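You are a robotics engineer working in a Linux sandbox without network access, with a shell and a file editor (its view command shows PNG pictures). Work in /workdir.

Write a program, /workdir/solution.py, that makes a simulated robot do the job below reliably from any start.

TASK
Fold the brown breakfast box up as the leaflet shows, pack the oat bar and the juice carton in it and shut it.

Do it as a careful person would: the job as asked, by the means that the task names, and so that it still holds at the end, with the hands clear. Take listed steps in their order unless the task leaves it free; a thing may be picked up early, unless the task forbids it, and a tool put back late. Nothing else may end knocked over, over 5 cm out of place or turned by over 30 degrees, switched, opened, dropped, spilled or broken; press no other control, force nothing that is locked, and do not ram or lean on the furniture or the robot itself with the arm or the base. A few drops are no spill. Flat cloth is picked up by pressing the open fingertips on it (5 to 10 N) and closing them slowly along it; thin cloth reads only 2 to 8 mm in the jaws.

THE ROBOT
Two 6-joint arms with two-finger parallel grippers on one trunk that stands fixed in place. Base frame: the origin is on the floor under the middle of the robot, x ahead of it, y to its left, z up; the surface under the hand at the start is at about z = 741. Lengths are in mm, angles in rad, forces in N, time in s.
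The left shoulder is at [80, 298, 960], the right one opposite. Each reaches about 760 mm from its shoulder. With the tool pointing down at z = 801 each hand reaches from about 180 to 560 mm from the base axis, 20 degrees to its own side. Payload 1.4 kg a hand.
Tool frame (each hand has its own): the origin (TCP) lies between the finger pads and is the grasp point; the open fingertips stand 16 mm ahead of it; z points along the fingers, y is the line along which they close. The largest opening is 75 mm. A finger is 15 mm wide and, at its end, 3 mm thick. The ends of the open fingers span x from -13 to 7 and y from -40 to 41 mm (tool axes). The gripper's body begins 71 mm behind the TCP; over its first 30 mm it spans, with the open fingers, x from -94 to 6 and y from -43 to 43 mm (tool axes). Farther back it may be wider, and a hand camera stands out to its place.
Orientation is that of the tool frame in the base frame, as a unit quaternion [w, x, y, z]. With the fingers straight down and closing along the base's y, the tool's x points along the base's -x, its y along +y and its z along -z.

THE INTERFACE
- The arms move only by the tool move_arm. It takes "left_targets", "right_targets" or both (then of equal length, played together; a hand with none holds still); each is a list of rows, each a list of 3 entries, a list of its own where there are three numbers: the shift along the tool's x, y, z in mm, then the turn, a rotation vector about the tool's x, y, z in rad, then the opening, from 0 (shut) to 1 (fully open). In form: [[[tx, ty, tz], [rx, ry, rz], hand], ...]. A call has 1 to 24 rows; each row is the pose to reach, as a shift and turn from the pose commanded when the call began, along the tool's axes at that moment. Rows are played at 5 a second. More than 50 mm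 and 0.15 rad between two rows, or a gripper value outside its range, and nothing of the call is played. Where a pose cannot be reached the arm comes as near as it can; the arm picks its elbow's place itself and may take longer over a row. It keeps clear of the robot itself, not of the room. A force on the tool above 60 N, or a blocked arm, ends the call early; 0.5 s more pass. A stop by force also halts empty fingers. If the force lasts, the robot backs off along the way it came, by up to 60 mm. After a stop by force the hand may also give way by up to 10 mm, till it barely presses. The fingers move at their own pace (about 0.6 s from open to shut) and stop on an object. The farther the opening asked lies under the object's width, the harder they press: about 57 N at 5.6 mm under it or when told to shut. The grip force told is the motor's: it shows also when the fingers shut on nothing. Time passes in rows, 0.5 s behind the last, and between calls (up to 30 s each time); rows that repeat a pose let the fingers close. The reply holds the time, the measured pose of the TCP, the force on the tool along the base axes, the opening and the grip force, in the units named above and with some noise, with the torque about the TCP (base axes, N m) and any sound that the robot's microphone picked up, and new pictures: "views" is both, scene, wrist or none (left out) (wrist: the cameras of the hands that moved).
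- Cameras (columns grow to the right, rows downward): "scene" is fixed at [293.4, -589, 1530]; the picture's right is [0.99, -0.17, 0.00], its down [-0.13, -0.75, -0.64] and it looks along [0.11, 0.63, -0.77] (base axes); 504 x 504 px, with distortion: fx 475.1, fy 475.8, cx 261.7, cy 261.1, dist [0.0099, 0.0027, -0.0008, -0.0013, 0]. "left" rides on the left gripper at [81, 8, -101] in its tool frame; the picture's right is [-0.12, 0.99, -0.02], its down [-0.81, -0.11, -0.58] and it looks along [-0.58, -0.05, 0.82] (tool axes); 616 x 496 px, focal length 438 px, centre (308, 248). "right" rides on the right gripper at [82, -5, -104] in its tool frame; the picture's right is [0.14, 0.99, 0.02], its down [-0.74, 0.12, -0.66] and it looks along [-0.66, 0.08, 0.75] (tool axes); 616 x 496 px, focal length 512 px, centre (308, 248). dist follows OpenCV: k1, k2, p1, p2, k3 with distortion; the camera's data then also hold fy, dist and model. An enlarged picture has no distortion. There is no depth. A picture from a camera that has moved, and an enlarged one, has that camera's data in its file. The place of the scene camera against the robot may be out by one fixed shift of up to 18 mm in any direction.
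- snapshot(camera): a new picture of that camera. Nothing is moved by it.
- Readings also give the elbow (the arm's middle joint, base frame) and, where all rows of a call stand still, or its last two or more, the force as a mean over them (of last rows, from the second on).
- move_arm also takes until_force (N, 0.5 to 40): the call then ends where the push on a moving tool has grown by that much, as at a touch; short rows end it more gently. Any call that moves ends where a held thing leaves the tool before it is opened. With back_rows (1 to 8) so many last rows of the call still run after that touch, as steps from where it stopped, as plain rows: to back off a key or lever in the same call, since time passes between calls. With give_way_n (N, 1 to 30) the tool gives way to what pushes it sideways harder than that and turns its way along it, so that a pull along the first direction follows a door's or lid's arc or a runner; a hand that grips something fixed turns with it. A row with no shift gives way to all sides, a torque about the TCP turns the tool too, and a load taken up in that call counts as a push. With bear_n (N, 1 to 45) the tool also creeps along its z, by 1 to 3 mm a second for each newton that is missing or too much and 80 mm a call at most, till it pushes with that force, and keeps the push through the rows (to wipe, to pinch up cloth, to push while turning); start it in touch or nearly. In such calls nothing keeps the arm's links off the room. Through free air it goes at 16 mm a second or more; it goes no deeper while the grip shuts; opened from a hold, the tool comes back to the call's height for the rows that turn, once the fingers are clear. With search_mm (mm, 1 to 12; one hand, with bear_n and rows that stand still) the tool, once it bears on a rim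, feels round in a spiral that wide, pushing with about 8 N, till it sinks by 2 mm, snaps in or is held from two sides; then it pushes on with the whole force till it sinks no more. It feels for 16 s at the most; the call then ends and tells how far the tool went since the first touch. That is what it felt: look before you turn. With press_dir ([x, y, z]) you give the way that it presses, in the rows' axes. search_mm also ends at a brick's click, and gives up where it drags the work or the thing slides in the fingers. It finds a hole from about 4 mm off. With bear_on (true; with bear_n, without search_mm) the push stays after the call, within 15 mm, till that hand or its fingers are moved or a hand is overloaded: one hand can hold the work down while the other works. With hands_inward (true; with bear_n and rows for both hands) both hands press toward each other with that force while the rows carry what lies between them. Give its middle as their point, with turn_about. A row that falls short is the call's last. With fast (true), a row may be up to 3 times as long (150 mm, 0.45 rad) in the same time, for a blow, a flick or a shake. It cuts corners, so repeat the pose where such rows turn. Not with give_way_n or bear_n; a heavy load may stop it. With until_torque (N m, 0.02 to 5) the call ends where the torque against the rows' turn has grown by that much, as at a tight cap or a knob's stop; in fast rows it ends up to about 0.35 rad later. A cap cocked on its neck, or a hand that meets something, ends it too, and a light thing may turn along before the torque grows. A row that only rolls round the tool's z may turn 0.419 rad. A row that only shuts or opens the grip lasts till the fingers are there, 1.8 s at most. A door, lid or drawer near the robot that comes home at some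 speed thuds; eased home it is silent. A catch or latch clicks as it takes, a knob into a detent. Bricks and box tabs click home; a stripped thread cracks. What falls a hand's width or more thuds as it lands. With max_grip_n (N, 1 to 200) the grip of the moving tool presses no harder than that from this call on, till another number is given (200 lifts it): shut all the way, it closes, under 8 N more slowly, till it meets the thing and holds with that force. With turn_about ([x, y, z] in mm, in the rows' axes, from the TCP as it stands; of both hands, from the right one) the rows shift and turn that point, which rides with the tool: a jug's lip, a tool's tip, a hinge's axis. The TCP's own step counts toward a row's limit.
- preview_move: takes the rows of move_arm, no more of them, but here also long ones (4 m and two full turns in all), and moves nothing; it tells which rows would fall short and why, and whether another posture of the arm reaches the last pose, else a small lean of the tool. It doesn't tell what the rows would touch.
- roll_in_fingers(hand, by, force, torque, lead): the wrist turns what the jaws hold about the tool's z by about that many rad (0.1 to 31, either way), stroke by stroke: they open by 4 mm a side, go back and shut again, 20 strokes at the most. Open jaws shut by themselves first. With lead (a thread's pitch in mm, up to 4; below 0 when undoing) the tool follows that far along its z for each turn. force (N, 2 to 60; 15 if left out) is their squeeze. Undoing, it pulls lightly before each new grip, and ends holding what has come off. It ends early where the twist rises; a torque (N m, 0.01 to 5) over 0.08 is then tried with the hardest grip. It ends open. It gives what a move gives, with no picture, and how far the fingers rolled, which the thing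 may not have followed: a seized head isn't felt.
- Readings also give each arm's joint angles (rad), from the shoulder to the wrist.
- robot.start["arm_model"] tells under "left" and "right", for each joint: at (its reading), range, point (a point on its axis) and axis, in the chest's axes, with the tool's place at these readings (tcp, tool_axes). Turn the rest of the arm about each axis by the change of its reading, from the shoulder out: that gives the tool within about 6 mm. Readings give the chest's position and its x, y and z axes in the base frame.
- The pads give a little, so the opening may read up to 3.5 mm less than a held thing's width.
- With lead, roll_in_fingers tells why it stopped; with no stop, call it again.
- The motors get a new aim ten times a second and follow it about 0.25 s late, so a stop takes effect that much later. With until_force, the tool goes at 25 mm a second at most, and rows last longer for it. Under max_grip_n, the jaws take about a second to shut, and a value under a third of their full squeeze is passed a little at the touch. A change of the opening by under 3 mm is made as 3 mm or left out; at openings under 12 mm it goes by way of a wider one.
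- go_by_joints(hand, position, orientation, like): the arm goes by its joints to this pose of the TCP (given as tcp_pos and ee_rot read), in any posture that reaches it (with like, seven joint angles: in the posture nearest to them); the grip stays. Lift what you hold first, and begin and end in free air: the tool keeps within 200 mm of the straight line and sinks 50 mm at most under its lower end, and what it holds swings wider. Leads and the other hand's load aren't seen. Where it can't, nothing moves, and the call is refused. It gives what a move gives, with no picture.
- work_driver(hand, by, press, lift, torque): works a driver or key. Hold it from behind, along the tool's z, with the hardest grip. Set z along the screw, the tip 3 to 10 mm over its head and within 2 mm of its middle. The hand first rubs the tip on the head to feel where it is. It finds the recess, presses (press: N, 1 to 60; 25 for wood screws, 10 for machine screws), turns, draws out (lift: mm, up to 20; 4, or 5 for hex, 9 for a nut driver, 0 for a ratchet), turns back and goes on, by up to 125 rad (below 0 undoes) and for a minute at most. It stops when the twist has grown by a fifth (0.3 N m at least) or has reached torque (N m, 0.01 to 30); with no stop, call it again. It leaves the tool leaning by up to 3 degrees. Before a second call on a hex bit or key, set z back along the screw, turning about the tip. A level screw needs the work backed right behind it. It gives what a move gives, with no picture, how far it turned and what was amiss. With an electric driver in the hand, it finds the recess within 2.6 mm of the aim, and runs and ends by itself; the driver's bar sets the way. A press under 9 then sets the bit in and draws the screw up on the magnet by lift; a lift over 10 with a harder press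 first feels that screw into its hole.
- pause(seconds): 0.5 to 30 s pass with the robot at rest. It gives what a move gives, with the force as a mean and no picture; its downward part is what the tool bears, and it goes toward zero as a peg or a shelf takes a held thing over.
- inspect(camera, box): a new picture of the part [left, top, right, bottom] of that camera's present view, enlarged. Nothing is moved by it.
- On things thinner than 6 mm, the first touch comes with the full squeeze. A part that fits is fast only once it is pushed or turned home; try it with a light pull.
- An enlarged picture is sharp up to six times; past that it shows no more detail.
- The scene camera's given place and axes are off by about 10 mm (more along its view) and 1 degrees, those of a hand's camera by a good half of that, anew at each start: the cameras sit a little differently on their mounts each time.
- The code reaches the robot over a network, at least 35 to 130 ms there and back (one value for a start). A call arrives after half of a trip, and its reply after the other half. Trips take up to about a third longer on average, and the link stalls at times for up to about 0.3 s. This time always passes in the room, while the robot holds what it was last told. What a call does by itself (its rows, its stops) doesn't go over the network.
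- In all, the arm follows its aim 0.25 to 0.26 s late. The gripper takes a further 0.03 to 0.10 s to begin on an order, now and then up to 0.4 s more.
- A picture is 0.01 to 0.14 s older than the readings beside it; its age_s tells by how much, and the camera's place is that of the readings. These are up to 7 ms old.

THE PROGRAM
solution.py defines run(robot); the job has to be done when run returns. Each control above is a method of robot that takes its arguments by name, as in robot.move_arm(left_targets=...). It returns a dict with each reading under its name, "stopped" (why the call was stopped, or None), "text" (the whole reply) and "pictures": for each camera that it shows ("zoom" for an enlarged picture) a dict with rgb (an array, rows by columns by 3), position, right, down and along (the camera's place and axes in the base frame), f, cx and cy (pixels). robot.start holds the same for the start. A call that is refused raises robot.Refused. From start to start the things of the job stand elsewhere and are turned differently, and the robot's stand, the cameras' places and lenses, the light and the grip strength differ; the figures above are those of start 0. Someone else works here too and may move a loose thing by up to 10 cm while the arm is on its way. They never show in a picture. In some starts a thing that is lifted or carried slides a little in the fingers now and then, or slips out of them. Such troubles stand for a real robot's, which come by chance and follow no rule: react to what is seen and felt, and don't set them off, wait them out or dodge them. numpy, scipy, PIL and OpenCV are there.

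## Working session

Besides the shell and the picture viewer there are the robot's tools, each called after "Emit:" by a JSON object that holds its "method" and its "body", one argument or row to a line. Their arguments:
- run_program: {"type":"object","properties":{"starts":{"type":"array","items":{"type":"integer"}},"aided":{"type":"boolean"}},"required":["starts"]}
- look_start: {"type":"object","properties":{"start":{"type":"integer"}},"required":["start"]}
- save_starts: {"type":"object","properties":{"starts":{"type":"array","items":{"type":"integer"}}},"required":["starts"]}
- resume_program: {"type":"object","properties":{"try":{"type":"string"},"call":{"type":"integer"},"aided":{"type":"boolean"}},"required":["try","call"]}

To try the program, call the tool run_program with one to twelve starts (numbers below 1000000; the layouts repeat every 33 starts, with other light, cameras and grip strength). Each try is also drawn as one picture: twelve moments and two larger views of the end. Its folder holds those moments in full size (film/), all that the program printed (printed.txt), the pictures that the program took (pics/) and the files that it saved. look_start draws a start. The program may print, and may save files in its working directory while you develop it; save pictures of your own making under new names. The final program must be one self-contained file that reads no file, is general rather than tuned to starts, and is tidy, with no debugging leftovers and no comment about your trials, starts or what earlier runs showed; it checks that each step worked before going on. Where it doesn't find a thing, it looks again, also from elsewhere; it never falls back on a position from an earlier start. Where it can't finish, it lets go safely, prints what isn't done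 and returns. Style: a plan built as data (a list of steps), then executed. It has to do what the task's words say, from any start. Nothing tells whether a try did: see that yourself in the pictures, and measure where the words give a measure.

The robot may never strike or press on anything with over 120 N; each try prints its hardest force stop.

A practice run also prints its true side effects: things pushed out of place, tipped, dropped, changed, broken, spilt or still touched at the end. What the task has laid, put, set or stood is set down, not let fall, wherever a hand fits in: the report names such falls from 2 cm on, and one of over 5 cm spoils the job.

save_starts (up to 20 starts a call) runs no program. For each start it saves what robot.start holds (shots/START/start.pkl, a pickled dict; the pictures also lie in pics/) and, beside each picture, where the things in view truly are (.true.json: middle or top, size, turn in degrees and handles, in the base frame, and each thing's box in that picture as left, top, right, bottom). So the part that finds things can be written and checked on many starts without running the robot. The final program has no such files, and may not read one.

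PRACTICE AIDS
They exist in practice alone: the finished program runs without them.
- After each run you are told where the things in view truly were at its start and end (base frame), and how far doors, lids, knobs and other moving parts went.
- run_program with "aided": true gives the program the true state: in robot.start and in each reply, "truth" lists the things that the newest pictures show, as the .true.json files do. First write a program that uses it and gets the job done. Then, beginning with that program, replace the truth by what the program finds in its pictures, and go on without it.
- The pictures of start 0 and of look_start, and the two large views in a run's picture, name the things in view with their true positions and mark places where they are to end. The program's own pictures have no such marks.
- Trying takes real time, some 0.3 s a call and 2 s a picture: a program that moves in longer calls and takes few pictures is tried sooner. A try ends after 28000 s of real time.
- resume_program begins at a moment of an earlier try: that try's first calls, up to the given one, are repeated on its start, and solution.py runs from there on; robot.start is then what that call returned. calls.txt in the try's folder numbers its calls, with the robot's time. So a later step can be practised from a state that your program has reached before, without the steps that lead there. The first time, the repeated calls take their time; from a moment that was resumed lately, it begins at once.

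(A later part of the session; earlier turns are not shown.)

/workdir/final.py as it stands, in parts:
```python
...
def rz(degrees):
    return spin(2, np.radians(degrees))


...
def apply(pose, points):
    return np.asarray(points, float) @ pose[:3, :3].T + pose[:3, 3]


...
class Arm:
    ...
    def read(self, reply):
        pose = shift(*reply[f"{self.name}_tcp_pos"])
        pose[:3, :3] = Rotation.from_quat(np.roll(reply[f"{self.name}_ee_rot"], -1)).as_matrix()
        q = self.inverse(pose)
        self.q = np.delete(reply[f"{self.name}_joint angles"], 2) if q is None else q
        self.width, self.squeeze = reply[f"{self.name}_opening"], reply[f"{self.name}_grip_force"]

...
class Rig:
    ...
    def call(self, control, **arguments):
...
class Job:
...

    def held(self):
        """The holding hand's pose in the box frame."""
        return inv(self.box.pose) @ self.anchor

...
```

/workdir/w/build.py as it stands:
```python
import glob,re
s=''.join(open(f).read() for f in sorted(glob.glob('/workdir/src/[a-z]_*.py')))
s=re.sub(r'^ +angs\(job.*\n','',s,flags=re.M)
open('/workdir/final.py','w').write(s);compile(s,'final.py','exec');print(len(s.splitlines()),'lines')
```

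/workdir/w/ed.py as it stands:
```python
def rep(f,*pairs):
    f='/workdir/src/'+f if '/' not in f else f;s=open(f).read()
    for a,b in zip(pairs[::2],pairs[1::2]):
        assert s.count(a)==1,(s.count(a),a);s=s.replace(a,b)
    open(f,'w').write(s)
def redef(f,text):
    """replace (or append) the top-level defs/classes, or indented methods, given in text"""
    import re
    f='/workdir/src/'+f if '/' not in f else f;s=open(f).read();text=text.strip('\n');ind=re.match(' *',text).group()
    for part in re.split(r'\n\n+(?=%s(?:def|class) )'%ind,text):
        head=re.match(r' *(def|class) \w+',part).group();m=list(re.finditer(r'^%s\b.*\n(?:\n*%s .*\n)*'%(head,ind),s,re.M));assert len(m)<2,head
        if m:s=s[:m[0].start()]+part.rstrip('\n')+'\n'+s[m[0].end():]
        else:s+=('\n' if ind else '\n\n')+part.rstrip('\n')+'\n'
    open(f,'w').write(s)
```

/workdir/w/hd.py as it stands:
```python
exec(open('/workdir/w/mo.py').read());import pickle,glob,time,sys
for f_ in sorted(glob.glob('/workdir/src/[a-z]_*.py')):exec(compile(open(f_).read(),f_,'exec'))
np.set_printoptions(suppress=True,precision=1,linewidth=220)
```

```bash
cd /workdir && cat src/i_sides.py; ls runs | head -8; find runs/00* start0 -name '*zoom*png' | head; ls *.png w/*.png | head -30
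```

```text
# ------------------------------------------------------------------- the ears and side walls

ENDS = {1: "back", -1: "front"}
# For the right hand, with the ear at 0, 45, 100 and 145 degrees: camera's side, way of the lean, lean.
EAR_AIMS = {1: [(-115, -14, 54), (-115, -8, 49), (-135, -35, 47), (-148, -67, 42)],
            -1: [(-150, -75, 22), (-135, -37, 42), (-130, -20, 42), (-130, -10, 42)]}


def side_parts(side):
    return [f"{NAMES[side]} {part}" for part in ("outer wall", "wall top", "inner wall", "front ear", "back ear")]


def side_wall_angles(job, side):
    """How far a side wall stands up, and how far its inner part is rolled over."""
    outer, top, inner = (job.box.angles[name] for name in side_parts(side)[:3])
    return outer, top + inner


def fold_ear(job, side, end):
    """Sweeps an ear far into the box with the shut fingers, so that it springs back to about square."""
    def at(angle, out=41, up=20):
        point = apply(swung(ear, angles[wall], angle), (side * (105 + out), end * (66.5 + up), -2.5))
        way = [np.interp(angle, (0, 45, 100, 145), column) for column in zip(*EAR_AIMS[end])]
        return shift(*point) @ mirrored(side, aim(*way))

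    wall, ear, angles = f"{ENDS[end]} wall", f"{NAMES[side]} {ENDS[end]} ear", job.box.angles
    arm, start = job.arms[side], angles[ear]
    if start > 79:
        return
    lean_back_wall(job, 86)  # keeps its ear off the floor and the lid's wing clear of the side wall
    if end > 0:
        approach, pressing = [at(start, 100, 70), at(start - 20, 95, 30), at(start - 35, 45)], At(force=1.5 * Y)
    else:
        approach, pressing = [at(start - 35, 55, 100), at(start - 35, 55)], At()
    job.reach(side, approach[0], 0)
    job.go(side, *approach)
    job.go(side, *map(at, np.linspace(start - 10, 147, 9)), pressing, speed=14, dwell=2)  # a fast wrist trails
    for _ in range(3):
        if end * job.miss(side)[1] < -8:
            arm.insist(.5)
            job.go(side, pressing, dwell=2)
    job.rig.call("pause", seconds=10)
    arm.relax()
    job.go(side, *map(at, np.linspace(130, 55, 5)), shift(45 * side, 0, 65) @ at(55), speed=80)
    angles.update({ear: 81, wall: min(angles[wall], 88)})
    cover = Cover(job.look(side, (80 * side, 0, 30), {ear: 12, "front wall": 4, "back wall": 2}).views, job.level)
    if cover.score(Box(job.box.pose, {**angles, ear: start})) > cover.score(job.box) + 3:
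        angles[ear] = start
    if angles[ear] < 55:
        raise Trouble("the ear does not stay folded")


def side_wall_finger(side, x, y, z, lean, back, opening, force=(0, 0, 0)):
    """A waypoint for the finger that faces the middle of the box, given as for the right hand."""
    at = one_finger((x, y, z), ry(lean) @ rx(back) @ aim(-90), -X, opening)
    return At(mirrored(side, at.pose), opening, np.multiply(force, (side, 1, 1)))


def rolling(side, inner, down=0, clear=0):
    """A waypoint with one fingertip on the inner wall, and the other by the middle of the upright outer wall."""
    top = min(.85 * inner, 88)
    x, y, z = apply(swung("right inner wall", 90, top, inner - top), (min(210 + inner / 4, 231), 15, -1.5))
    across = 109.5 + np.interp(inner, (70, 90, 120), (11, 8, 0)) - x
    up = max(z - 42 + max(inner - 105, 0) / 4, 0)
    lean = np.degrees(np.arctan2(up, across))
    return side_wall_finger(side, x + clear, y, z, lean, 38, min(np.hypot(across, up), FULL), (-min(down / 2, 1.2), 0, -down))


def raise_side_wall(job, side):
    """Scoops a side wall off the table and stands it up. Leaves the open fingers astride its top."""
    def under(x, z, lean):
        return side_wall_finger(side, x, 0, z, lean, 25, 0)

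    def raising(outer, inner, opening=0):
        fold = swung("right inner wall", outer, inner / 2, inner / 2)
        point = apply(fold, (170 + .8 * opening if limp else 224, 15, -1.5))
        return side_wall_finger(side, *point, 56, 38, opening, outer / 55 * fold[:3, 2])

    start, bend = side_wall_angles(job, side)
    limp = bend > 10  # a bent top passes no push on
    holding_down = At(tilted(side, -1) @ job.held(), force=-6 * Z)
    if start > 38:
        job.reach(side, rolling(side, 50, clear=125).pose, FULL)
        job.together({-side: [holding_down], side: [rolling(side, 50, clear=20)]}, speed=50)
    else:
        job.rig.clicks = 0  # the wall's two tabs may click home at any moment from here on
        job.reach(side, under(275, 60, 45).pose, 0)
        job.together({-side: [tilted(side, 7) @ job.held()], side: [At(), under(268, 10, 52)]})
        job.go(side, under(232, 10, 52), speed=60)
        job.together({-side: [holding_down], side: [under(225, 30, 55)]}, speed=60)
        job.go(side, *map(raising, (20, 40, 60, 78, 90), (35, 30, 20, 12, 15)), speed=80)
        if side * job.miss(side)[0] > 16:
            job.go(side, raising(60, 0).pose, raising(25, 0).pose, speed=80)
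            raise Trouble("the side wall does not come up")
        job.go(side, *[raising(90, 15 + .3 * opening, opening) for opening in (0, 9, 18, 27, 36, 44, 52, 60, 68)], speed=60)


def roll_side_wall(job, side):
    """Rolls the inner part of a side wall over the ears and draws it in between the fingers."""
    arm, parts = job.arms[side], side_parts(side)
    for clear in (0, 7, 14):  # the outer fingertip may catch on the wall's top
        job.go(side, *[rolling(side, inner, inner / 30, clear) for inner in (50, 50, 70, 90)],
               rolling(side, 105, 3.5), speed=45, dwell=1)
        if job.miss(side)[2] < -10:
            raise Trouble("the side wall has slipped off the finger")
        if arm.off_goal() < 14:
            break
    job.box.angles.update(zip(parts, (45, 30, 0)))
    job.go(side, *[rolling(side, *stage) for stage in ((120, 3.5), (135, 3), (147, 2.4))], speed=40, dwell=1)
    if arm.off_goal() > 20:
        raise Trouble("the inner wall does not roll in")
    for squeezed in (97, 99, 100, 100):  # the tabs scrape over the floor for the last centimetre
        job.go(side, *[side_wall_finger(side, x, 15, z, 0, 38, 110 - x, (0, 0, -2))
                       for x, z in ((78, 26), (82, 18), (82, 17), (88, 17), (92, 17), (squeezed, 17))], speed=25, dwell=3)
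        if arm.width < 14.5:
            break
    else:
        raise Trouble("the inner wall does not come home")
    job.box.angles.update({**dict.fromkeys(parts, 90), "front wall": 88.5})
    lean_back_wall(job, 88)


def astride(side, z, opening, down=0):
    """A waypoint with the fingers on both sides of a side wall and the palm, which bears the push, on its top."""
    return At(mirrored(side, shift(104.5, 24, z) @ rx(46) @ aim(-90)), opening, -down * Z, .065 * down * X)


def seat_tabs(job, side):
    """Squeezes the wall so that its tabs stand over their slots, then eases the grip and presses them in with the palm."""
    at = partial(astride, side)
    job.pinch(side)
    job.go(side, At(opening=15), at(32, 15), at(21, 15), speed=25)
    for push in (18, 20, 22, 25, 28, 30):
        job.go(side, at(21, None, 3), at(21, 0, 3), dwell=4)
        job.go(side, at(21, 0, push), dwell=12, max_grip_n=3)
        job.go(side, at(21, 14, push), dwell=6, max_grip_n=200)
        if job.rig.clicks >= 2:
            break
    job.go(side, at(21, None), at(21, 24), At(), at(110, 24), speed=80)
    job.look(side, (60 * side, 0, 30))
    if job.rig.clicks < 2:
        raise Trouble("the tabs did not click")


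def close_side_wall(job, side):
    outer, bend = side_wall_angles(job, side)
    if outer < 20:
        for end in ENDS:  # the wall catches under an ear that stands out
            fold_ear(job, side, end)
    if outer < 80 or bend < 160:
        raise_side_wall(job, side)
        roll_side_wall(job, side)
    else:
        job.reach(side, astride(side, 110, 50).pose, 50)
        job.go(side, astride(side, 32, 50), speed=60)
    seat_tabs(job, side)


def hold_side_wall(job, side, x, y, angle, packed=False):
    """Takes the box over by a finished side wall and sets it at a place."""
    grip = shift(105 * side, -5, 35) @ rx(39) @ aim(-90)
    if job.holder != side:
        job.reach(side, grip @ shift(z=-70), 30)
        job.go(side, grip)
        job.pinch(side)
        if job.holder:
            job.let_go(-side, 30, 90)
        job.holder, job.anchor = side, job.arms[side].goal
    job.rest(-side)
    place = job.stand_at(x, y, angle)
    if packed:  # things creep about in a box that is dragged
        job.go(side, *[At(pose @ shift(z=14) @ grip, None, 2.3 * Z, .25 * side * pose[:3, 1]) for pose in (job.box.pose, place)],
               frame=BASE, speed=40)
    job.box.pose, job.anchor = place, place @ grip
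    job.reseat()
    job.look(-side, (-70 * side, 0, 30), {"back wall": 2})
002_start3
003_start6
004_start6
005_start6
006_start6
007_start6
008_start6
009_start6
w/blank.png
w/e.png
w/m.png
w/m2.pngls: cannot access '*.png': No such file or directory
```

```bash
cd /workdir && ls runs/002_start3 runs/002_start3/pics runs/003_start6 runs/003_start6/pics | head -60; cat > solution.py <<'EOF'
exec(open('/workdir/w/dev.py').read())
def run(robot):
    im=robot.inspect(camera='scene',box=[370,40,504,270])['pictures']['zoom']['rgb']
    cv2.imwrite('/workdir/w/leaflet.png',cv2.resize(im,None,fx=1.6,fy=1.6,interpolation=cv2.INTER_CUBIC)[...,::-1])
EOF
```

```text
runs/002_start3:
calls.txt
film.png
printed.txt
solution.py

runs/003_start6:
calls.txt
film.png
log.pkl
printed.txt
solution.pyls: cannot access 'runs/002_start3/pics': No such file or directory
ls: cannot access 'runs/003_start6/pics': No such file or directory
```

Emit:
{"method": "resume_program", "body": {
  "try": "183_start20",
  "call": 80
}}

```text
start 20: the program ran to its end; ended at 183 s after 1 calls; force stops 0; side effects: none; picture: runs/188_start20/film.png
truly, at the start (base frame, mm): brown breakfast box middle [355.0, 126.0, 732.0], turned -83.0 degrees; oat bar middle [248.0, 452.0, 739.0], turned -122.0 degrees; brown breakfast box inside top [359.0, 126.0, 733.0], turned -83.0 degrees; juice carton middle [422.0, -290.0, 746.0], turned -113.0 degrees; brown breakfast box left outer wall middle [337.0, 267.0, 732.0], turned to 0.0 degrees (shut 90.0, open 0.0); brown breakfast box left wall top middle [333.0, 305.0, 732.0], turned to 0.0 degrees (shut 90.0, open 0.0); brown breakfast box left front ear middle [239.0, 247.0, 732.0], turned to -0.0 degrees (shut 90.0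, open 0.0); brown breakfast box left inner wall middle [328.0, 342.0, 732.0], turned to 0.0 degrees (shut 90.0, open 0.0); brown breakfast box left back ear middle [437.0, 272.0, 732.0], turned to 0.0 degrees (shut 90.0, open 0.0); brown breakfast box front wall middle [255.0, 113.0, 732.0], turned to 0.0 degrees (shut 90.0, open 0.0); brown breakfast box back wall middle [456.0, 138.0, 732.0], turned to -0.0 degrees (shut 90.0, open 0.0); brown breakfast box left lid wing middle [540.0, 273.0, 732.0], turned to 0.0 degrees (shut 90.0, open 0.0); brown breakfast box lid middle [554.0, 151.0, 732.0], turned to 0.0 degrees (shut 90.0, open 0.0); brown breakfast box right outer wall middle [373.0, -16.0, 732.0], turned to 0.0 degrees (shut 90.0, open 0.0); brown breakfast box right back ear middle [471.0, 4.0, 732.0], turned to 0.0 degrees (shut 90.0, open 0.0); brown breakfast box right lid wing middle [570.0, 29.0, 732.0], turned to 0.0 degrees (shut 90.0, open 0.0)
truly, at the end (base frame, mm): brown breakfast box middle [355.0, 126.0, 732.0], turned -83.0 degrees; oat bar middle [248.0, 452.0, 739.0], turned -122.0 degrees; brown breakfast box inside top [359.0, 126.0, 733.0], turned -83.0 degrees; juice carton middle [422.0, -290.0, 746.0], turned -113.0 degrees; brown breakfast box left inner wall middle [328.0, 342.0, 732.0], turned to 0.0 degrees (shut 90.0, open 0.0); brown breakfast box left wall top middle [333.0, 305.0, 732.0], turned to 0.0 degrees (shut 90.0, open 0.0); brown breakfast box left outer wall middle [337.0, 267.0, 732.0], turned to 0.0 degrees (shut 90.0, open 0.0); brown breakfast box left front ear middle [239.0, 247.0, 732.0], turned to -0.0 degrees (shut 90.0, open 0.0); brown breakfast box left back ear middle [437.0, 272.0, 732.0], turned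 to 0.0 degrees (shut 90.0, open 0.0); brown breakfast box front wall middle [255.0, 113.0, 732.0], turned to 0.0 degrees (shut 90.0, open 0.0); brown breakfast box left lid wing middle [540.0, 273.0, 732.0], turned to 0.0 degrees (shut 90.0, open 0.0); brown breakfast box back wall middle [456.0, 138.0, 732.0], turned to -0.0 degrees (shut 90.0, open 0.0); brown breakfast box right inner wall middle [382.0, -91.0, 732.0], turned to 0.0 degrees (shut 90.0, open 0.0); brown breakfast box right wall top middle [378.0, -54.0, 732.0], turned to 0.0 degrees (shut 90.0, open 0.0); brown breakfast box lid middle [554.0, 151.0, 732.0], turned to 0.0 degrees (shut 90.0, open 0.0)
truly, parts that move: brown breakfast box left outer wall turns from 90 (shut) to 0 (open) degrees: 0 at the start, 0 to 0 on the way, 0 at the end; brown breakfast box left wall top turns from 90 (shut) to 0 (open) degrees: 0 at the start, 0 to 0 on the way, 0 at the end; brown breakfast box left front ear turns from 90 (shut) to 0 (open) degrees: -0 at the start, -0 to -0 on the way, -0 at the end; brown breakfast box left inner wall turns from 90 (shut) to 0 (open) degrees: 0 at the start, 0 to 0 on the way, 0 at the end; brown breakfast box left back ear turns from 90 (shut) to 0 (open) degrees: 0 at the start, 0 to 0 on the way, 0 at the end; brown breakfast box front wall turns from 90 (shut) to 0 (open) degrees: 0 at the start, 0 to 0 on the way, 0 at the end; brown breakfast box back wall turns from 90 (shut) to 0 (open) degrees: -0 at the start, -0 to -0 on the way, -0 at the end; brown breakfast box left lid wing turns from 90 (shut) to 0 (open) degrees: 0 at the start, 0 to 0 on the way, 0 at the end
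```

View /workdir/w/leaflet.png

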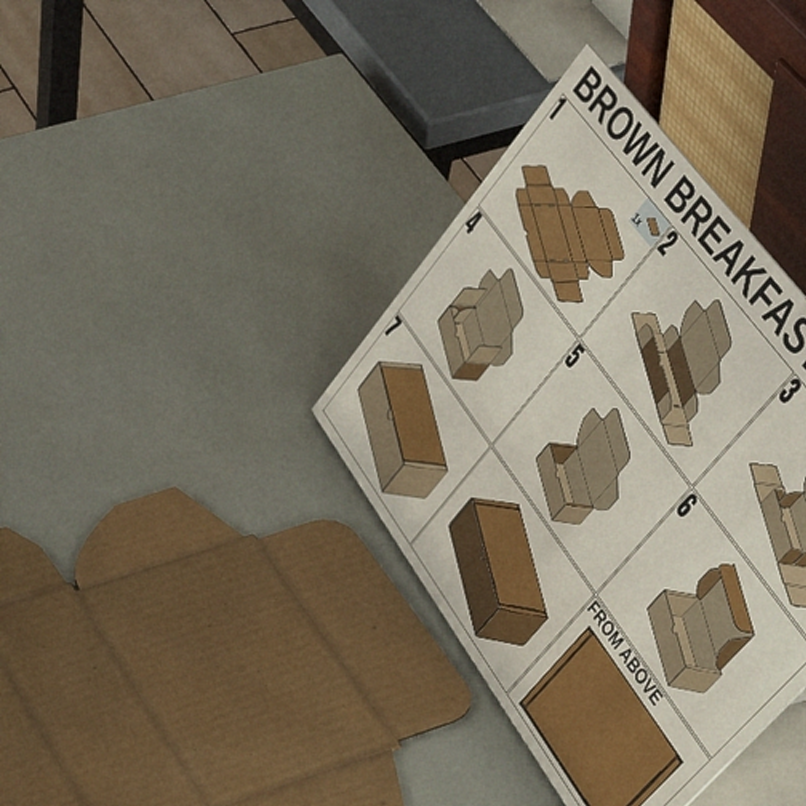

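```bash
cd /workdir && head -40 src/a_geom.py; cat src/j_pack.py src/k_lid.py
```

```text
"""Folds the breakfast box, packs the oat bar and the juice carton in it and shuts it.

Lengths are in mm, forces in N, joint angles in rad and all other angles in degrees. Poses are
4 x 4 matrices. The box frame has its origin on the table under the middle of the box's floor,
X toward its right wall, Y toward its lid and Z up. `side` is +1 for right and -1 for left.
"""
import copy
import itertools
import re
from collections import namedtuple
from contextlib import suppress
from functools import partial

import cv2
import numpy as np
from numpy.linalg import inv, norm
from scipy.optimize import least_squares, nnls
from scipy.spatial.transform import Rotation


class Trouble(Exception):
    """A step cannot be carried out as planned."""


# ---------------------------------------------------------------------------------- geometry

def sin(degrees):
    return np.sin(np.radians(degrees))


def cos(degrees):
    return np.cos(np.radians(degrees))


def wrap(degrees, period=360):
    return (degrees + period / 2) % period - period / 2


def unit(vectors):
    return vectors / (norm(vectors, axis=-1, keepdims=True) + 1e-12)


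# ----------------------------------------------------------------------------------- packing

def look_inside(job, side, item):
    """Finds the box anew. Gives the place in it where a thing shows, if it does."""
    def own_points(view):
        """The points of the thing's colour that are not part of another thing's print."""
        own = item.seen_in(job.box, view)
        others = np.vstack([other.seen_in(job.box, view) for other in job.items.values() if other is not item])
        return own[(norm(own[:, None] - others, axis=-1) > 12).all(1)]

    steep, views = job.views_of(side, (-40 * side, 0, 20), [(0, 0, 0, 240)]), job.views_of(side, (0, 0, 20))
    job.refit(views)
    points = max(map(own_points, steep + views), key=len)
    return shift(*(points.min(0) + points.max(0)) / 2, THICK) if len(points) > 24 else None


def carry(job, side, item, low, high):
    """Takes a gripped thing along two legs of a way in the box frame. Where the arm is stopped, it brings it back."""
    arm, way = job.arms[side], low + high
    try:
        for leg in (low, high):
            job.go(side, *[At(pose, force=item.weight * Z) for pose in leg], speed=70, laden=True)
            if not holds(job, side, item):
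                raise Trouble(f"the {item.name} has slipped")
    except Trouble:
        if holds(job, side, item):
            arm.halt()
            nearest = np.argmin([apart(arm.goal, job.box.pose @ pose)[0] for pose in way])
            job.go(side, *way[nearest::-1], speed=50)
        raise
    finally:
        item.pose = job.stand_at(*arm.goal[:2, 3], heading(arm.goal))


def pack(job, name, y, roll):
    """Lays a thing lengthwise in the box, at its own hand's end, while the other hand holds the box.

    The thing goes in rolled toward the front by `roll`, which keeps the hand off the open lid.
    """
    def at(x, y, z, roll=0):
        return shift(side * x, y, z + item.size[1] / 2 * abs(sin(roll))) @ rx(roll) @ rz(90 - 90 * side - flip) @ grip

    item = job.items[name]
    side = side_of(job, item)
    arm = job.arms[side]
    hold_side_wall(job, -side, 450, 90 * side, -90 - 25 * side)
    if apart(item.pose, job.box.pose)[0] < 220 and (place := look_inside(job, side, item)) is not None:
        item.pose = job.box.pose @ place
        return
    put_aside(job, name)
    flip = 180 * (cos(heading(item.pose) - job.bearing(side, item.pose[:3, 3])) < 0)
    grip, x = grip_pose(item, flip, 20), min(86 - item.size[0] / 2, 36)
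    if not take(job, item, grip):
        raise Trouble(f"the {name} was not taken")

    start = inv(job.box.pose) @ arm.goal
    carry(job, side, item, [start, shift(z=18) @ start, at(270, 50, 20), at(250, -15, 30)],
          [at(190, -15, 90, roll), *[at(x, 0, 90, roll)] * 2, at(x, 0, 70, roll), at(x, y, 20, roll)])
    job.rig.settle(arm)
    job.go(side, at(x, y, THICK, roll), speed=30)
    job.go(side, At(opening=arm.width + 9), dwell=3)
    job.go(side, shift(z=20) @ arm.goal @ shift(z=-70), frame=BASE, speed=60, max_grip_n=200)
    if look_inside(job, side, item) is None:
        raise Trouble(f"the {name} does not show in the box")


def push_back(job, name):
    """Pushes a packed thing to the back wall, to make room before it."""
    def at(y, z):
        return shift(x, y, z) @ rx(np.interp(y, (-20, 25), (0, 12))) @ mirrored(side, aim(0, 0, 20))

    item, side = job.items[name], job.free_sides()[0]
    x, before = np.clip((inv(job.box.pose) @ item.pose)[:2, 3] - (0, 42), (-45, -52), (45, -20))
    job.reach(side, at(before, 90), 0)
    job.go(side, at(before, 10), speed=80)
    job.rig.settle(job.arms[side])
    job.go(side, At(at(60 - item.size[1], 10), force=.7 * Y), speed=50, dwell=3)
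    job.go(side, at(-5, 12), at(-20, 90), speed=80)
    place = look_inside(job, side, item)
    if place is None or place[1, 3] < 25:
        raise Trouble(f"the {name} is not at the back wall")


def clear_walls(job, name):
    """Draws a packed thing off the front and side walls, if it lies where the flap or a wing has to go."""
    def on_top(point, off=0, push=0):
        return At(shift(*point, THICK + item.size[2] + 2 + off) @ rx(3) @ mirrored(side, aim(0, 0, 18)), 0, -push * Z)

    item, side = job.items[name], job.free_sides()[0]
    room = (91, 51) - item.size[:2] / 2
    for push in (3, 4, 5):
        place = item.middle_in(job.box, job.views_of(side, (70 * side, 0, 30)))
        if place is None or abs(place[0]) < room[0] and place[1] > -room[1]:
            return
        goal = np.clip(place, 12 - room, room - 12)
        job.reach(side, on_top(place, 60).pose, 0)
        job.go(side, on_top(place, 8), speed=60)
        job.go(side, on_top(place), on_top(place, 0, push), on_top(goal, 0, push), speed=20, dwell=2)
        job.go(side, on_top(goal, 5), on_top(goal, 60), speed=60)


# ----------------------------------------------------------------------------------- the lid

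WINGS = {side: f"{name} wing" for side, name in NAMES.items()}
LOW_WRIST = 35   # a hand on a wing comes in under the flap with its wrist this low,
HIGH_WRIST = 47  # and lowers the lid with it this high, which keeps its camera off the table


def fold_flap(job):
    """Pinches the tuck flap on the upright lid and bends it forward."""
    def grip(flap, out=0):
        upright = shift(30, 66.5, 240) @ aim(0, 0, 50) @ shift(z=-out)
        return swung("flap", angles["back wall"], angles["lid"], flap) @ inv(swung("flap", 90)) @ upright

    angles = job.box.angles
    hold_side_wall(job, -1, 450, 110, -115, packed=True)
    job.look(1, (60, 66, 170), {"lid": 3, "flap": 4}, ways=[(0, 0, 45)])
    job.reach(1, grip(angles["flap"], 70), 50)
    job.go(1, grip(angles["flap"]))
    job.pinch(1)
    job.go(1, *map(grip, np.linspace(angles["flap"], 92, 7)), speed=80)
    job.rig.call("pause", seconds=3)
    job.go(1, *map(grip, (75, 60, 45)), speed=80)
    job.let_go(1)
    angles["flap"] = 42
    job.look(1, (60, 50, 170), {"lid": 3, "flap": 10}, ways=[(0, 0, 45)])
    if angles["flap"] < 25:
        raise Trouble("the flap is not folded")


def fold_wings(job):
    """Both hands fold the wings and lower the lid till they are between the side walls; one then presses it on."""
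    def grip(side, lid, wing, out=0, wrist=HIGH_WRIST):
        fold = swung(WINGS[side], angles["back wall"], lid, wing)
        return fold @ mirrored(side, edge_grip(146, 214, wrist, wrist - 90)) @ shift(z=-out)

    def both(lid, wing, push=(0, 0), wrist=HIGH_WRIST):
        """Takes the lid and both wings from where they are to these angles."""
        stages = {side: np.linspace((angles["lid"], angles[name], push[0]), (lid, wing, push[1]), 5)
                  for side, name in WINGS.items()}
        job.together({side: [At(grip(side, *stage[:2], 0, wrist), force=-stage[2] * Z) for stage in stages[side]]
                      for side in NAMES}, speed=70)
        angles.update({"lid": lid, **dict.fromkeys(WINGS.values(), wing)})

    def leaving(side):
        return [At(), At(opening=14), At(), At(), grip(side, 38, 88, 35), shift(45 * side, 0, 20) @ grip(side, 33, 75, 35)]

    def on_flap(lid, push=0, off=0):
        point = apply(swung("flap", angles["back wall"], lid, angles["flap"]), (35, 281, -2 - off))
        return At(shift(*point) @ aim(-60, -30, 35), 0, -push * Z)

    angles, (distance, angle) = job.box.angles, apart(job.box.pose, job.stand_at(430, 5, -90))
    if angles["lid"] < 15 and (distance > 45 or angle > 8):
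        set_box_down(job)
    views = [view for side in NAMES for view in job.views_of(side, (70 * side, 66, 110), [(0, 0, 30)])]
    job.refit(views, dict.fromkeys(("lid", "flap", *WINGS.values()), 3))
    for side, name in WINGS.items():
        job.approach(side, grip(side, angles["lid"], angles[name], 70, LOW_WRIST), 40)
    job.together({side: [grip(side, angles["lid"], angles[name], 0, LOW_WRIST)] for side, name in WINGS.items()})
    job.pinch(*NAMES)
    both(angles["lid"], 50, wrist=LOW_WRIST)
    job.box.pose = job.stand_at(452, 10, -89)
    both(angles["lid"], 93, wrist=LOW_WRIST)
    job.together({side: [At(opening=9)] for side in NAMES}, dwell=2)
    job.together({side: [grip(side, angles["lid"], 93)] for side in NAMES}, dwell=2)
    job.pinch(*NAMES)
    both(34, 93, (2, 4.5))
    both(40, 91, (4.5, 5))
    job.check_pinch(*NAMES)
    angles.update({"lid": 38, **dict.fromkeys(WINGS.values(), 88)})
    job.together({1: leaving(1), -1: [At(force=-6 * Z)]}, speed=80)
    job.reach(1, on_flap(38, off=35).pose, 0)
    job.go(1, on_flap(38), speed=50)
    job.together({-1: leaving(-1), 1: [on_flap(42, 4)]}, speed=80)
    job.go(1, *[on_flap(lid, 3) for lid in (47, 51, 55)], speed=40)
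    job.rig.call("pause", seconds=8)
    job.go(1, on_flap(52, 1), on_flap(45), on_flap(40, off=30), speed=40)
    angles["lid"] = 42
    look_at_lid(job, dict.fromkeys(WINGS.values(), 10))
    if angles["lid"] < 27 or min(angles[name] for name in WINGS.values()) < 45:
        raise Trouble("the wings are not between the side walls")
    angles.update(dict.fromkeys(WINGS.values(), 88))


def look_at_lid(job, creases=()):
    views = [view for side in NAMES for view in job.views_of(side, (20 * side, -10, 70))]
    return job.refit(views, {"lid": 10, "flap": 15, **dict(creases)})


def flap_is_in(job):
    _, y, z = apply(folded(job.box.angles)["flap"], (0, 328, 0))
    return job.box.angles["lid"] > 80 or y > -76 and z < 66


def lift_lid(job):
    """Raises a lid whose flap has come down before the front wall, with a fingertip under its corner."""
    def under(lid, out=0):
        point = apply(swung("lid", angles["back wall"], lid), (80, 263, 22))
        return shift(*point) @ rz(-87 - heading(job.box.pose)) @ aim(190, 0, 70) @ shift(z=-out)

    angles = job.box.angles
    job.approach(1, under(angles["lid"], 60), 0)
    job.go(1, under(angles["lid"], 22), speed=50)
    job.rig.settle(job.arms[1])
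    job.go(1, *map(under, np.linspace(angles["lid"], 34, 6)), under(36, 60), speed=40)
    angles["lid"] = 42
    look_at_lid(job)
    if angles["lid"] > 56:
        raise Trouble("the lid does not come up again")


def tuck_flap(job):
    """One finger bends the flap under the half-shut lid; the other then takes the lid down with it.

    The left hand backs the box meanwhile.
    """
    def on_flap(lid, flap, push=0):
        point = apply(swung("flap", angles["back wall"], lid, flap), (10, 301, 0))
        opening = np.interp(flap, (90, 120), (FULL, 56))
        return one_finger(point, rx(8) @ aim(0, 0, 27), -Y, opening, push * unit((10, 66.5, 70) - point))

    def on_lid(lid, tilt, opening, push, down):
        point = apply(swung("lid", angles["back wall"], lid), (10, 220, 0))
        return one_finger(point, rx(tilt) @ aim(0, 0, 27), Y, opening, push * Y - down * Z)

    def behind(y, out=0):
        return shift(10, y, 50) @ aim(190, 185, 61) @ shift(z=-out)

    def press(at):
        job.together({1: [at], -1: [At(force=-at.force * Y)]}, speed=50, dwell=1)
        for arm in job.arms.values():
            arm.insist()

    angles = job.box.angles
    if flap_is_in(job):
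        return
    if angles["lid"] > 53:
        lift_lid(job)
    lid, flap = angles["lid"], angles["flap"]
    job.approach(-1, behind(96, 60), 0)
    job.go(-1, behind(96), behind(82), speed=50)
    job.approach(1, shift(0, -10, 35) @ on_flap(lid, flap).pose, FULL)
    for angle, bend in zip(np.linspace(lid, 46, 7), np.linspace(flap, 118, 7)):
        press(on_flap(angle, bend, min((bend - flap) / 10, 5)))
    for stage in ((49, 8, 45, 4, 4), (56, 15, 44, 2, 5.5), (63, 22, 44, 1, 6), (70, 27, 44, 1, 6.5), (71, 27, 44, 1, 6.5)):
        press(on_lid(*stage))
    for stage in ((72, 21, 52, 0, 6.5), (75, 10, 66, 0, 6.5), (83, 5, FULL, 0, 8), (90, 5, FULL, 0, 10)):
        press(on_lid(*stage))
    for arm in job.arms.values():
        arm.relax()
    job.together({1: [At(), shift(z=60) @ on_lid(90, 5, FULL, 0, 0).pose], -1: [behind(96), behind(96, 60)]}, speed=80)
    angles.update({"lid": 86, "flap": 93})
    look_at_lid(job)
    if not flap_is_in(job):
        raise Trouble("the flap is not in the box")


def press_lid(job):
    def on_lid(lid, push=0, off=0):
        point = apply(swung("lid", angles["back wall"], lid), (0, 250, -2.5 - off))
        return At(shift(*point) @ rx(15) @ aim(-90), 60, -push * Z)

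    angles = job.box.angles
    tuck_flap(job)
    job.rest(-1)
    job.approach(1, on_lid(angles["lid"], off=30).pose, 60)
    job.go(1, *map(on_lid, np.linspace(angles["lid"], 91, 4), (0, 2, 3, 4)), on_lid(91, 12), speed=35)
    job.rig.call("pause", seconds=10)
    ajar = job.miss(1)[2] > 10
    job.go(1, on_lid(91), on_lid(91, off=60))
    angles.update({"lid": 90, "flap": 90})
    look_at_lid(job)
    if ajar or angles["lid"] <= 80:
        raise Trouble("the lid does not stay shut")


def set_box_down(job):
    hold_side_wall(job, -1, 410, 0, -90, packed=True)
    job.let_go(-1, 30, 90)
```

```bash
cd /workdir && awk 'length>130{print FILENAME":"FNR": "$0}' src/*.py; grep -n -i -E '\b(truth|open\(|pickle|debug|todo|imwrite|trial|earlier run|aided)\b' final.py; grep -n 'print(' final.py; python - <<'EOF'
import ast,re,collections
s=open('final.py').read();t=ast.parse(s)
names=collections.Counter(re.findall(r'[A-Za-z_]\w*',s))
for n in ast.walk(t):
    if isinstance(n,(ast.FunctionDef,ast.ClassDef)) and names[n.name]<2 and not n.name.startswith('__'):print('unused def',n.name)
    if isinstance(n,(ast.Import,ast.ImportFrom)):
        for a in n.names:
            if names[(a.asname or a.name)]<2:print('unused import',a.name)
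    if isinstance(n,ast.Attribute) and isinstance(n.ctx,ast.Store) and names[n.attr]<2:print('unused attr',n.attr)
for n in t.body:
    if isinstance(n,ast.Assign):
        for m in ast.walk(n.targets[0]):
            if isinstance(m,ast.Name) and names[m.id]<2:print('unused const',m.id)
for f in ast.walk(t):
    if isinstance(f,ast.FunctionDef):
        st={m.id for m in ast.walk(f) if isinstance(m,ast.Name) and isinstance(m.ctx,ast.Store)}|{a.arg for a in f.args.args}
        ld={m.id for m in ast.walk(f) if isinstance(m,ast.Name) and isinstance(m.ctx,ast.Load)}
        if st-ld-{'_','self'}:print('unused local',f.name,st-ld-{'_','self'})
EOF
grep -n '#' src/b_box.py src/d_see.py src/e_items.py | cut -c1-170
```

```text
src/g_prepare.py:278:         inward = drags @ apply(rz(bearing), X)  # friction lifts a finger that is drawn in, and presses down one that is pushed out
2240:            print(f"Could not {step.title} (attempt {attempt}): {trouble}.")
2250:            print("Not done: " + "; ".join(rest.title for rest in PLAN[number:]) + ".")
2254:        print("The box is folded, packed and shut.")
unused def run
src/b_box.py:3:# ----------------------------------------------------------------------------------- the box
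src/d_see.py:3:# ------------------------------------------------------------------------------------ seeing
src/d_see.py:5:CARD_WARMTH = .42  # log(red / blue) of the card against the grey table
src/d_see.py:6:# Cross-sections of a finger and of the gripper's body: z, least x, thickness.
src/d_see.py:132:FLUTED = (abs(RIM_OUTWARD[:, 1]) > .8) & ~on_blank(RIM_POINT + 1.2 * RIM_OUTWARD)  # cut edges with dark flutes
src/d_see.py:177:    VIEW_ERRORS = (.6, .6, .6, .2, .2, .2, .4)  # a camera's shift and turn, and the outline's bias
src/e_items.py:3:FLOOR_TONES = (-1.35, -1.48, -1.8)  # log colour of the box's inside against the grey table
```

```bash
cd /workdir && python - <<'EOF'
exec(open('w/ed.py').read())
import re,glob
rep('g_prepare.py',"""        inward = drags @ apply(rz(bearing), X)  # friction lifts a finger that is drawn in, and presses down one that is pushed out
""","""        # Friction lifts a finger that is drawn in, and presses down one that is pushed out.
        inward = drags @ apply(rz(bearing), X)
""")
n=0
for f in glob.glob('src/[a-z]_*.py'):
    s=open(f).read();t,k=re.subn(r'job\.rig\.call\("pause", seconds=(\d+)\)',r'job.let_crease_set(\1)',s);n+=k
    if k:open(f,'w').write(t)
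print(n)
rep('f_job.py',"""    def held(self):
""",'''    def let_crease_set(self, seconds):
        """Keeps a crease bent for a while, so that it springs back less."""
        self.rig.call("pause", seconds=seconds)

    def held(self):
''')
EOF
python w/build.py && cp final.py solution.py && cp final.py bak/final_189.py && python -c "
import solution;print(len(solution.PLAN))" && diff bak/final_182.py solution.py; df -h /workdir | tail -1
```

```text
5
2262 lines
26
262a263
>         self.berth = 0  # extra room to leave to the trunk
395c396
<         self.half = np.array([block.half for block in [TRUNK] + blocks])
---
>         self.half = np.array([TRUNK.half + arm.berth] + [block.half for block in blocks])
398c399
<         """For each posture, the gap to each block and to the other arm."""
---
>         """For each posture, the gap to the trunk, to each block and to the other arm."""
502a504,505
>             for arm in short:
>                 arm.berth = min(arm.berth + 10 * ("robot's body" in text), 20)
1162a1166,1169
>     def let_crease_set(self, seconds):
>         """Keeps a crease bent for a while, so that it springs back less."""
>         self.rig.call("pause", seconds=seconds)
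> 
1426,1428c1433,1435
<                 room = router.gaps(np.array(postures)).min()
<                 cost += 2 * abs(slant) + abs(lean - 12) / 3 + max(0, 20 - room)
<                 options += [(cost, grip, places, 18 * (abs(slant) < 10))] * bool(room > 0)
---
>                 room = router.gaps(np.array(postures)).min(0)
>                 cost += 2 * abs(slant) + abs(lean - 12) / 3 + max(0, 20 - room.min()) + max(0, 38 - room[0])
>                 options += [(cost, grip, places, 18 * (abs(slant) < 10))] * bool(room.min() > 0)
1530,1531c1537,1538
<         postures = [arm.solve(each, SLACK) for each in poses]
<         if any(q is None for q in postures) or points[:, 0].min() < job.near:
---
>         above, *leaving = pose(stages[0], run_up, 25), pose(stages[-1], run_up), pose(stages[-1], run_up, 28)
>         if any(arm.solve(each, SLACK) is None for each in [above, *poses, *leaving]) or points[:, 0].min() < job.near:
1532a1540
>         postures = [arm.solve(each, SLACK) for each in poses]
1536c1544,1545
<         inward = drags @ apply(rz(bearing), X)  # friction lifts a finger that is drawn in, and presses down one that is pushed out
---
>         # Friction lifts a finger that is drawn in, and presses down one that is pushed out.
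>         inward = drags @ apply(rz(bearing), X)
1539,1540c1548,1549
<         path = [pose(stages[0], run_up, 25), poses[0], At(poses[0], force=-presses[0] * Z), *sliding, sliding[-1],
<                 At(poses[-1], force=-presses[-1] * Z), pose(stages[-1], run_up), pose(stages[-1], run_up, 28)]
---
>         path = [above, poses[0], At(poses[0], force=-presses[0] * Z), *sliding, sliding[-1],
>                 At(poses[-1], force=-presses[-1] * Z), *leaving]
1700c1709
<     job.rig.call("pause", seconds=15)
---
>     job.let_crease_set(15)
1774c1783
<     job.rig.call("pause", seconds=10)
---
>     job.let_crease_set(10)
2032c2041
<     job.rig.call("pause", seconds=3)
---
>     job.let_crease_set(3)
2086c2095
<     job.rig.call("pause", seconds=8)
---
>     job.let_crease_set(8)
2178c2187
<     job.rig.call("pause", seconds=10)
---
>     job.let_crease_set(10)
/dev/vda        252G   18G   64G  22% /
```

Emit:
{"method": "run_program", "body": {
  "starts": [32,53,64,166,108,111,112,113,114,149,137,139]
}}

```text
start 32: the program ran to its end; ended at 1342 s after 619 calls; force stops 0; side effects: none; picture: runs/189_start32/film.png
truly, at the start (base frame, mm): brown breakfast box middle [400.0, -14.0, 751.0], turned -47.0 degrees; oat bar middle [465.0, 452.0, 758.0], turned -157.0 degrees; brown breakfast box inside top [403.0, -11.0, 752.0], turned -47.0 degrees; juice carton middle [308.0, -319.0, 764.0], turned -13.0 degrees; brown breakfast box front wall middle [326.0, -83.0, 751.0], turned to 0.0 degrees (shut 90.0, open 0.0); brown breakfast box left front ear middle [235.0, 17.0, 751.0], turned to -0.0 degrees (shut 90.0, open 0.0); brown breakfast box left outer wall middle [302.0, 91.0, 751.0], turned to 0.0 degrees (shut 90.0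, open 0.0); brown breakfast box right front ear middle [419.0, -181.0, 751.0], turned to -0.0 degrees (shut 90.0, open 0.0); brown breakfast box left wall top middle [277.0, 118.0, 751.0], turned to 0.0 degrees (shut 90.0, open 0.0); brown breakfast box left inner wall middle [251.0, 146.0, 751.0], turned to 0.0 degrees (shut 90.0, open 0.0); brown breakfast box right outer wall middle [498.0, -118.0, 751.0], turned to 0.0 degrees (shut 90.0, open 0.0); brown breakfast box back wall middle [474.0, 55.0, 751.0], turned to -0.0 degrees (shut 90.0, open 0.0); brown breakfast box left back ear middle [381.0, 153.0, 751.0], turned to 0.0 degrees (shut 90.0, open 0.0); brown breakfast box right wall top middle [524.0, -146.0, 751.0], turned to 0.0 degrees (shut 90.0, open 0.0); brown breakfast box left lid wing middle [463.0, 214.0, 751.0], turned to 0.0 degrees (shut 90.0, open 0.0); brown breakfast box right inner wall middle [549.0, -173.0, 751.0], turned to 0.0 degrees (shut 90.0, open 0.0)
truly, at the end (base frame, mm): brown breakfast box left wall top middle [439.0, 112.0, 820.0], turned to 86.2 degrees (shut 90.0, open 0.0); brown breakfast box left outer wall middle [439.0, 115.0, 785.0], turned to 89.6 degrees (shut 90.0, open 0.0); brown breakfast box left inner wall middle [439.0, 108.0, 786.0], turned to 93.1 degrees (shut 90.0, open 0.0); brown breakfast box left lid wing middle [440.0, 104.0, 791.0], turned to 89.1 degrees (shut 90.0, open 0.0); brown breakfast box right wall top middle [454.0, -98.0, 820.0], turned to 86.9 degrees (shut 90.0, open 0.0); brown breakfast box right outer wall middle [454.0, -101.0, 785.0], turned to 89.6 degrees (shut 90.0, open 0.0); brown breakfast box right inner wall middle [454.0, -94.0, 786.0], turned to 92.5 degrees (shut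 90.0, open 0.0); brown breakfast box front wall middle [380.0, 2.0, 785.0], turned to 89.3 degrees (shut 90.0, open 0.0); brown breakfast box tuck flap middle [383.0, 3.0, 784.0], turned to 88.6 degrees (shut 90.0, open 0.0); brown breakfast box lid middle [447.0, 7.0, 817.0], turned to 91.0 degrees (shut 90.0, open 0.0)
truly, parts that move: brown breakfast box front wall turns from 90 (shut) to 0 (open) degrees: 0 at the start, -0.3 to 150.8 on the way, 89.3 at the end; brown breakfast box left front ear turns from 90 (shut) to 0 (open) degrees: -0 at the start, -34.9 to 145.2 on the way, 89.6 at the end; brown breakfast box left outer wall turns from 90 (shut) to 0 (open) degrees: 0 at the start, -1.1 to 90.4 on the way, 89.6 at the end; brown breakfast box right front ear turns from 90 (shut) to 0 (open) degrees: -0 at the start, -35.4 to 140.2 on the way, 89.6 at the end; brown breakfast box left wall top turns from 90 (shut) to 0 (open) degrees: 0 at the start, 0 to 99.6 on the way, 86.2 at the end; brown breakfast box left inner wall turns from 90 (shut) to 0 (open) degrees: 0 at the start, 0 to 111 on the way, 93.1 at the end; brown breakfast box right outer wall turns from 90 (shut) to 0 (open) degrees: 0 at the start, -0.6 to 90.4 on the way, 89.6 at the end; brown breakfast box back wall turns from 90 (shut) to 0 (open) degrees: -0 at the start, -0 to 94.9 on the way, 91 at the end
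The box is folded, packed and shut.

start 53: the program ran to its end; ended at 1600 s after 749 calls; force stops 0; side effects: none; picture: runs/189_start53/film.png
truly, at the start (base frame, mm): brown breakfast box middle [355.0, 125.0, 732.0], turned -83.0 degrees; oat bar middle [249.0, 452.0, 739.0], turned -122.0 degrees; brown breakfast box inside top [359.0, 126.0, 733.0], turned -83.0 degrees; juice carton middle [422.0, -290.0, 746.0], turned -113.0 degrees; brown breakfast box left wall top middle [333.0, 305.0, 732.0], turned to 0.0 degrees (shut 90.0, open 0.0); brown breakfast box left outer wall middle [337.0, 267.0, 732.0], turned to 0.0 degrees (shut 90.0, open 0.0); brown breakfast box left inner wall middle [328.0, 342.0, 732.0], turned to 0.0 degrees (shut 90.0, open 0.0); brown breakfast box left back ear middle [437.0, 272.0, 732.0], turned to 0.0 degrees (shut 90.0, open 0.0); brown breakfast box left front ear middle [240.0, 247.0, 732.0], turned to -0.0 degrees (shut 90.0, open 0.0); brown breakfast box left lid wing middle [540.0, 273.0, 732.0], turned to 0.0 degrees (shut 90.0, open 0.0); brown breakfast box back wall middle [456.0, 138.0, 732.0], turned to -0.0 degrees (shut 90.0, open 0.0); brown breakfast box front wall middle [255.0, 113.0, 732.0], turned to 0.0 degrees (shut 90.0, open 0.0); brown breakfast box lid middle [554.0, 150.0, 732.0], turned to 0.0 degrees (shut 90.0, open 0.0); brown breakfast box right back ear middle [471.0, 4.0, 732.0], turned to 0.0 degrees (shut 90.0, open 0.0); brown breakfast box right outer wall middle [373.0, -16.0, 732.0], turned to 0.0 degrees (shut 90.0, open 0.0); brown breakfast box tuck flap middle [649.0, 162.0, 732.0], turned to -0.0 degrees (shut 90.0, open 0.0)
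truly, at the end (base frame, mm): brown breakfast box middle [364.0, -8.0, 732.0], turned -69.0 degrees; brown breakfast box left lid wing middle [339.0, 114.0, 848.0], turned to 1.0 degrees (shut 90.0, open 0.0); brown breakfast box right lid wing middle [426.0, -116.0, 849.0], turned to -0.1 degrees (shut 90.0, open 0.0); brown breakfast box left wall top middle [327.0, 91.0, 801.0], turned to 94.9 degrees (shut 90.0, open 0.0); brown breakfast box left outer wall middle [326.0, 94.0, 767.0], turned to 89.6 degrees (shut 90.0, open 0.0); brown breakfast box right outer wall middle [403.0, -109.0, 767.0], turned to 89.6 degrees (shut 90.0, open 0.0); brown breakfast box tuck flap middle [320.0, -24.0, 874.0], turned to 88.0 degrees (shut 90.0, open 0.0); brown breakfast box front wall middle [302.0, -31.0, 766.0], turned to 89.6 degrees (shut 90.0, open 0.0); brown breakfast box lid middle [384.0, 0.0, 848.0], turned to 42.9 degrees (shut 90.0, open 0.0); brown breakfast box back wall middle [426.0, 16.0, 767.0], turned to 90.8 degrees (shut 90.0, open 0.0)
truly, parts that move: brown breakfast box left wall top turns from 90 (shut) to 0 (open) degrees: 0 at the start, 0 to 99.2 on the way, 94.9 at the end; brown breakfast box left outer wall turns from 90 (shut) to 0 (open) degrees: 0 at the start, 0 to 90.4 on the way, 89.6 at the end; brown breakfast box left inner wall turns from 90 (shut) to 0 (open) degrees: 0 at the start, 0 to 102.7 on the way, 84.5 at the end; brown breakfast box left back ear turns from 90 (shut) to 0 (open) degrees: 0 at the start, -0.9 to 147.5 on the way, 89.6 at the end; brown breakfast box left front ear turns from 90 (shut) to 0 (open) degrees: -0 at the start, -76.9 to 144.3 on the way, 89.6 at the end; brown breakfast box left lid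 wing turns from 90 (shut) to 0 (open) degrees: 0 at the start, -8.4 to 94.4 on the way, 1 at the end; brown breakfast box back wall turns from 90 (shut) to 0 (open) degrees: -0 at the start, -0 to 95.2 on the way, 90.8 at the end; brown breakfast box front wall turns from 90 (shut) to 0 (open) degrees: 0 at the start, 0 to 162.1 on the way, 89.6 at the end
Could not pack the juice carton (attempt 1): the juice carton has slipped.
Could not tuck the flap in (attempt 1): stopped in row 3 (right hand): the arm was blocked (hand on something outside).
Could not tuck the flap in (attempt 2): the left arm finds no free way.
Could not tuck the flap in (attempt 3): the flap is not in the box.
Not done: tuck the flap in; press the lid shut.

start 64: the program ran to its end; ended at 1489 s after 690 calls; force stops 0; side effects: none; picture: runs/189_start64/film.png
truly, at the start (base frame, mm): brown breakfast box middle [532.0, 43.0, 741.0], turned 37.0 degrees; oat bar middle [671.0, 359.0, 748.0], turned 144.0 degrees; brown breakfast box inside top [529.0, 46.0, 742.0], turned 37.0 degrees; juice carton middle [437.0, -244.0, 754.0], turned -119.0 degrees; brown breakfast box left inner wall middle [358.0, -89.0, 741.0], turned to 0.0 degrees (shut 90.0, open 0.0); brown breakfast box left wall top middle [388.0, -66.0, 741.0], turned to 0.0 degrees (shut 90.0, open 0.0); brown breakfast box left outer wall middle [418.0, -43.0, 741.0], turned to 0.0 degrees (shut 90.0, open 0.0); brown breakfast box left back ear middle [364.0, 41.0, 741.0], turned to 0.0 degrees (shut 90.0, open 0.0); brown breakfast box left front ear middle [484.0, -118.0, 741.0], turned to -0.0 degrees (shut 90.0, open 0.0); brown breakfast box left lid wing middle [312.0, 129.0,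 741.0], turned to 0.0 degrees (shut 90.0, open 0.0); brown breakfast box back wall middle [471.0, 124.0, 741.0], turned to -0.0 degrees (shut 90.0, open 0.0); brown breakfast box front wall middle [593.0, -37.0, 741.0], turned to 0.0 degrees (shut 90.0, open 0.0); brown breakfast box tuck flap middle [353.0, 279.0, 741.0], turned to -0.0 degrees (shut 90.0, open 0.0); brown breakfast box lid middle [411.0, 203.0, 741.0], turned to 0.0 degrees (shut 90.0, open 0.0); brown breakfast box right lid wing middle [508.0, 278.0, 741.0], turned to 0.0 degrees (shut 90.0, open 0.0); brown breakfast box right outer wall middle [646.0, 129.0, 741.0], turned to 0.0 degrees (shut 90.0, open 0.0)
truly, at the end (base frame, mm): brown breakfast box left wall top middle [440.0, 118.0, 810.0], turned to 86.4 degrees (shut 90.0, open 0.0); brown breakfast box left front ear middle [403.0, 116.0, 774.0], turned to 89.6 degrees (shut 90.0, open 0.0); brown breakfast box left outer wall middle [440.0, 121.0, 775.0], turned to 89.6 degrees (shut 90.0, open 0.0); brown breakfast box left inner wall middle [440.0, 114.0, 776.0], turned to 93.0 degrees (shut 90.0, open 0.0); brown breakfast box left lid wing middle [441.0, 110.0, 781.0], turned to 89.1 degrees (shut 90.0, open 0.0); brown breakfast box right wall top middle [453.0, -92.0, 810.0], turned to 85.5 degrees (shut 90.0, open 0.0); brown breakfast box right outer wall middle [453.0, -95.0, 775.0], turned to 89.6 degrees (shut 90.0, open 0.0); brown breakfast box right inner wall middle [452.0, -88.0, 776.0], turned to 93.9 degrees (shut 90.0, open 0.0); brown breakfast box right lid wing middle [452.0, -84.0, 781.0], turned to 89.1 degrees (shut 90.0, open 0.0); brown breakfast box front wall middle [380.0, 9.0, 775.0], turned to 89.3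 degrees (shut 90.0, open 0.0); brown breakfast box tuck flap middle [383.0, 9.0, 774.0], turned to 88.7 degrees (shut 90.0, open 0.0); brown breakfast box lid middle [447.0, 13.0, 807.0], turned to 91.0 degrees (shut 90.0, open 0.0)
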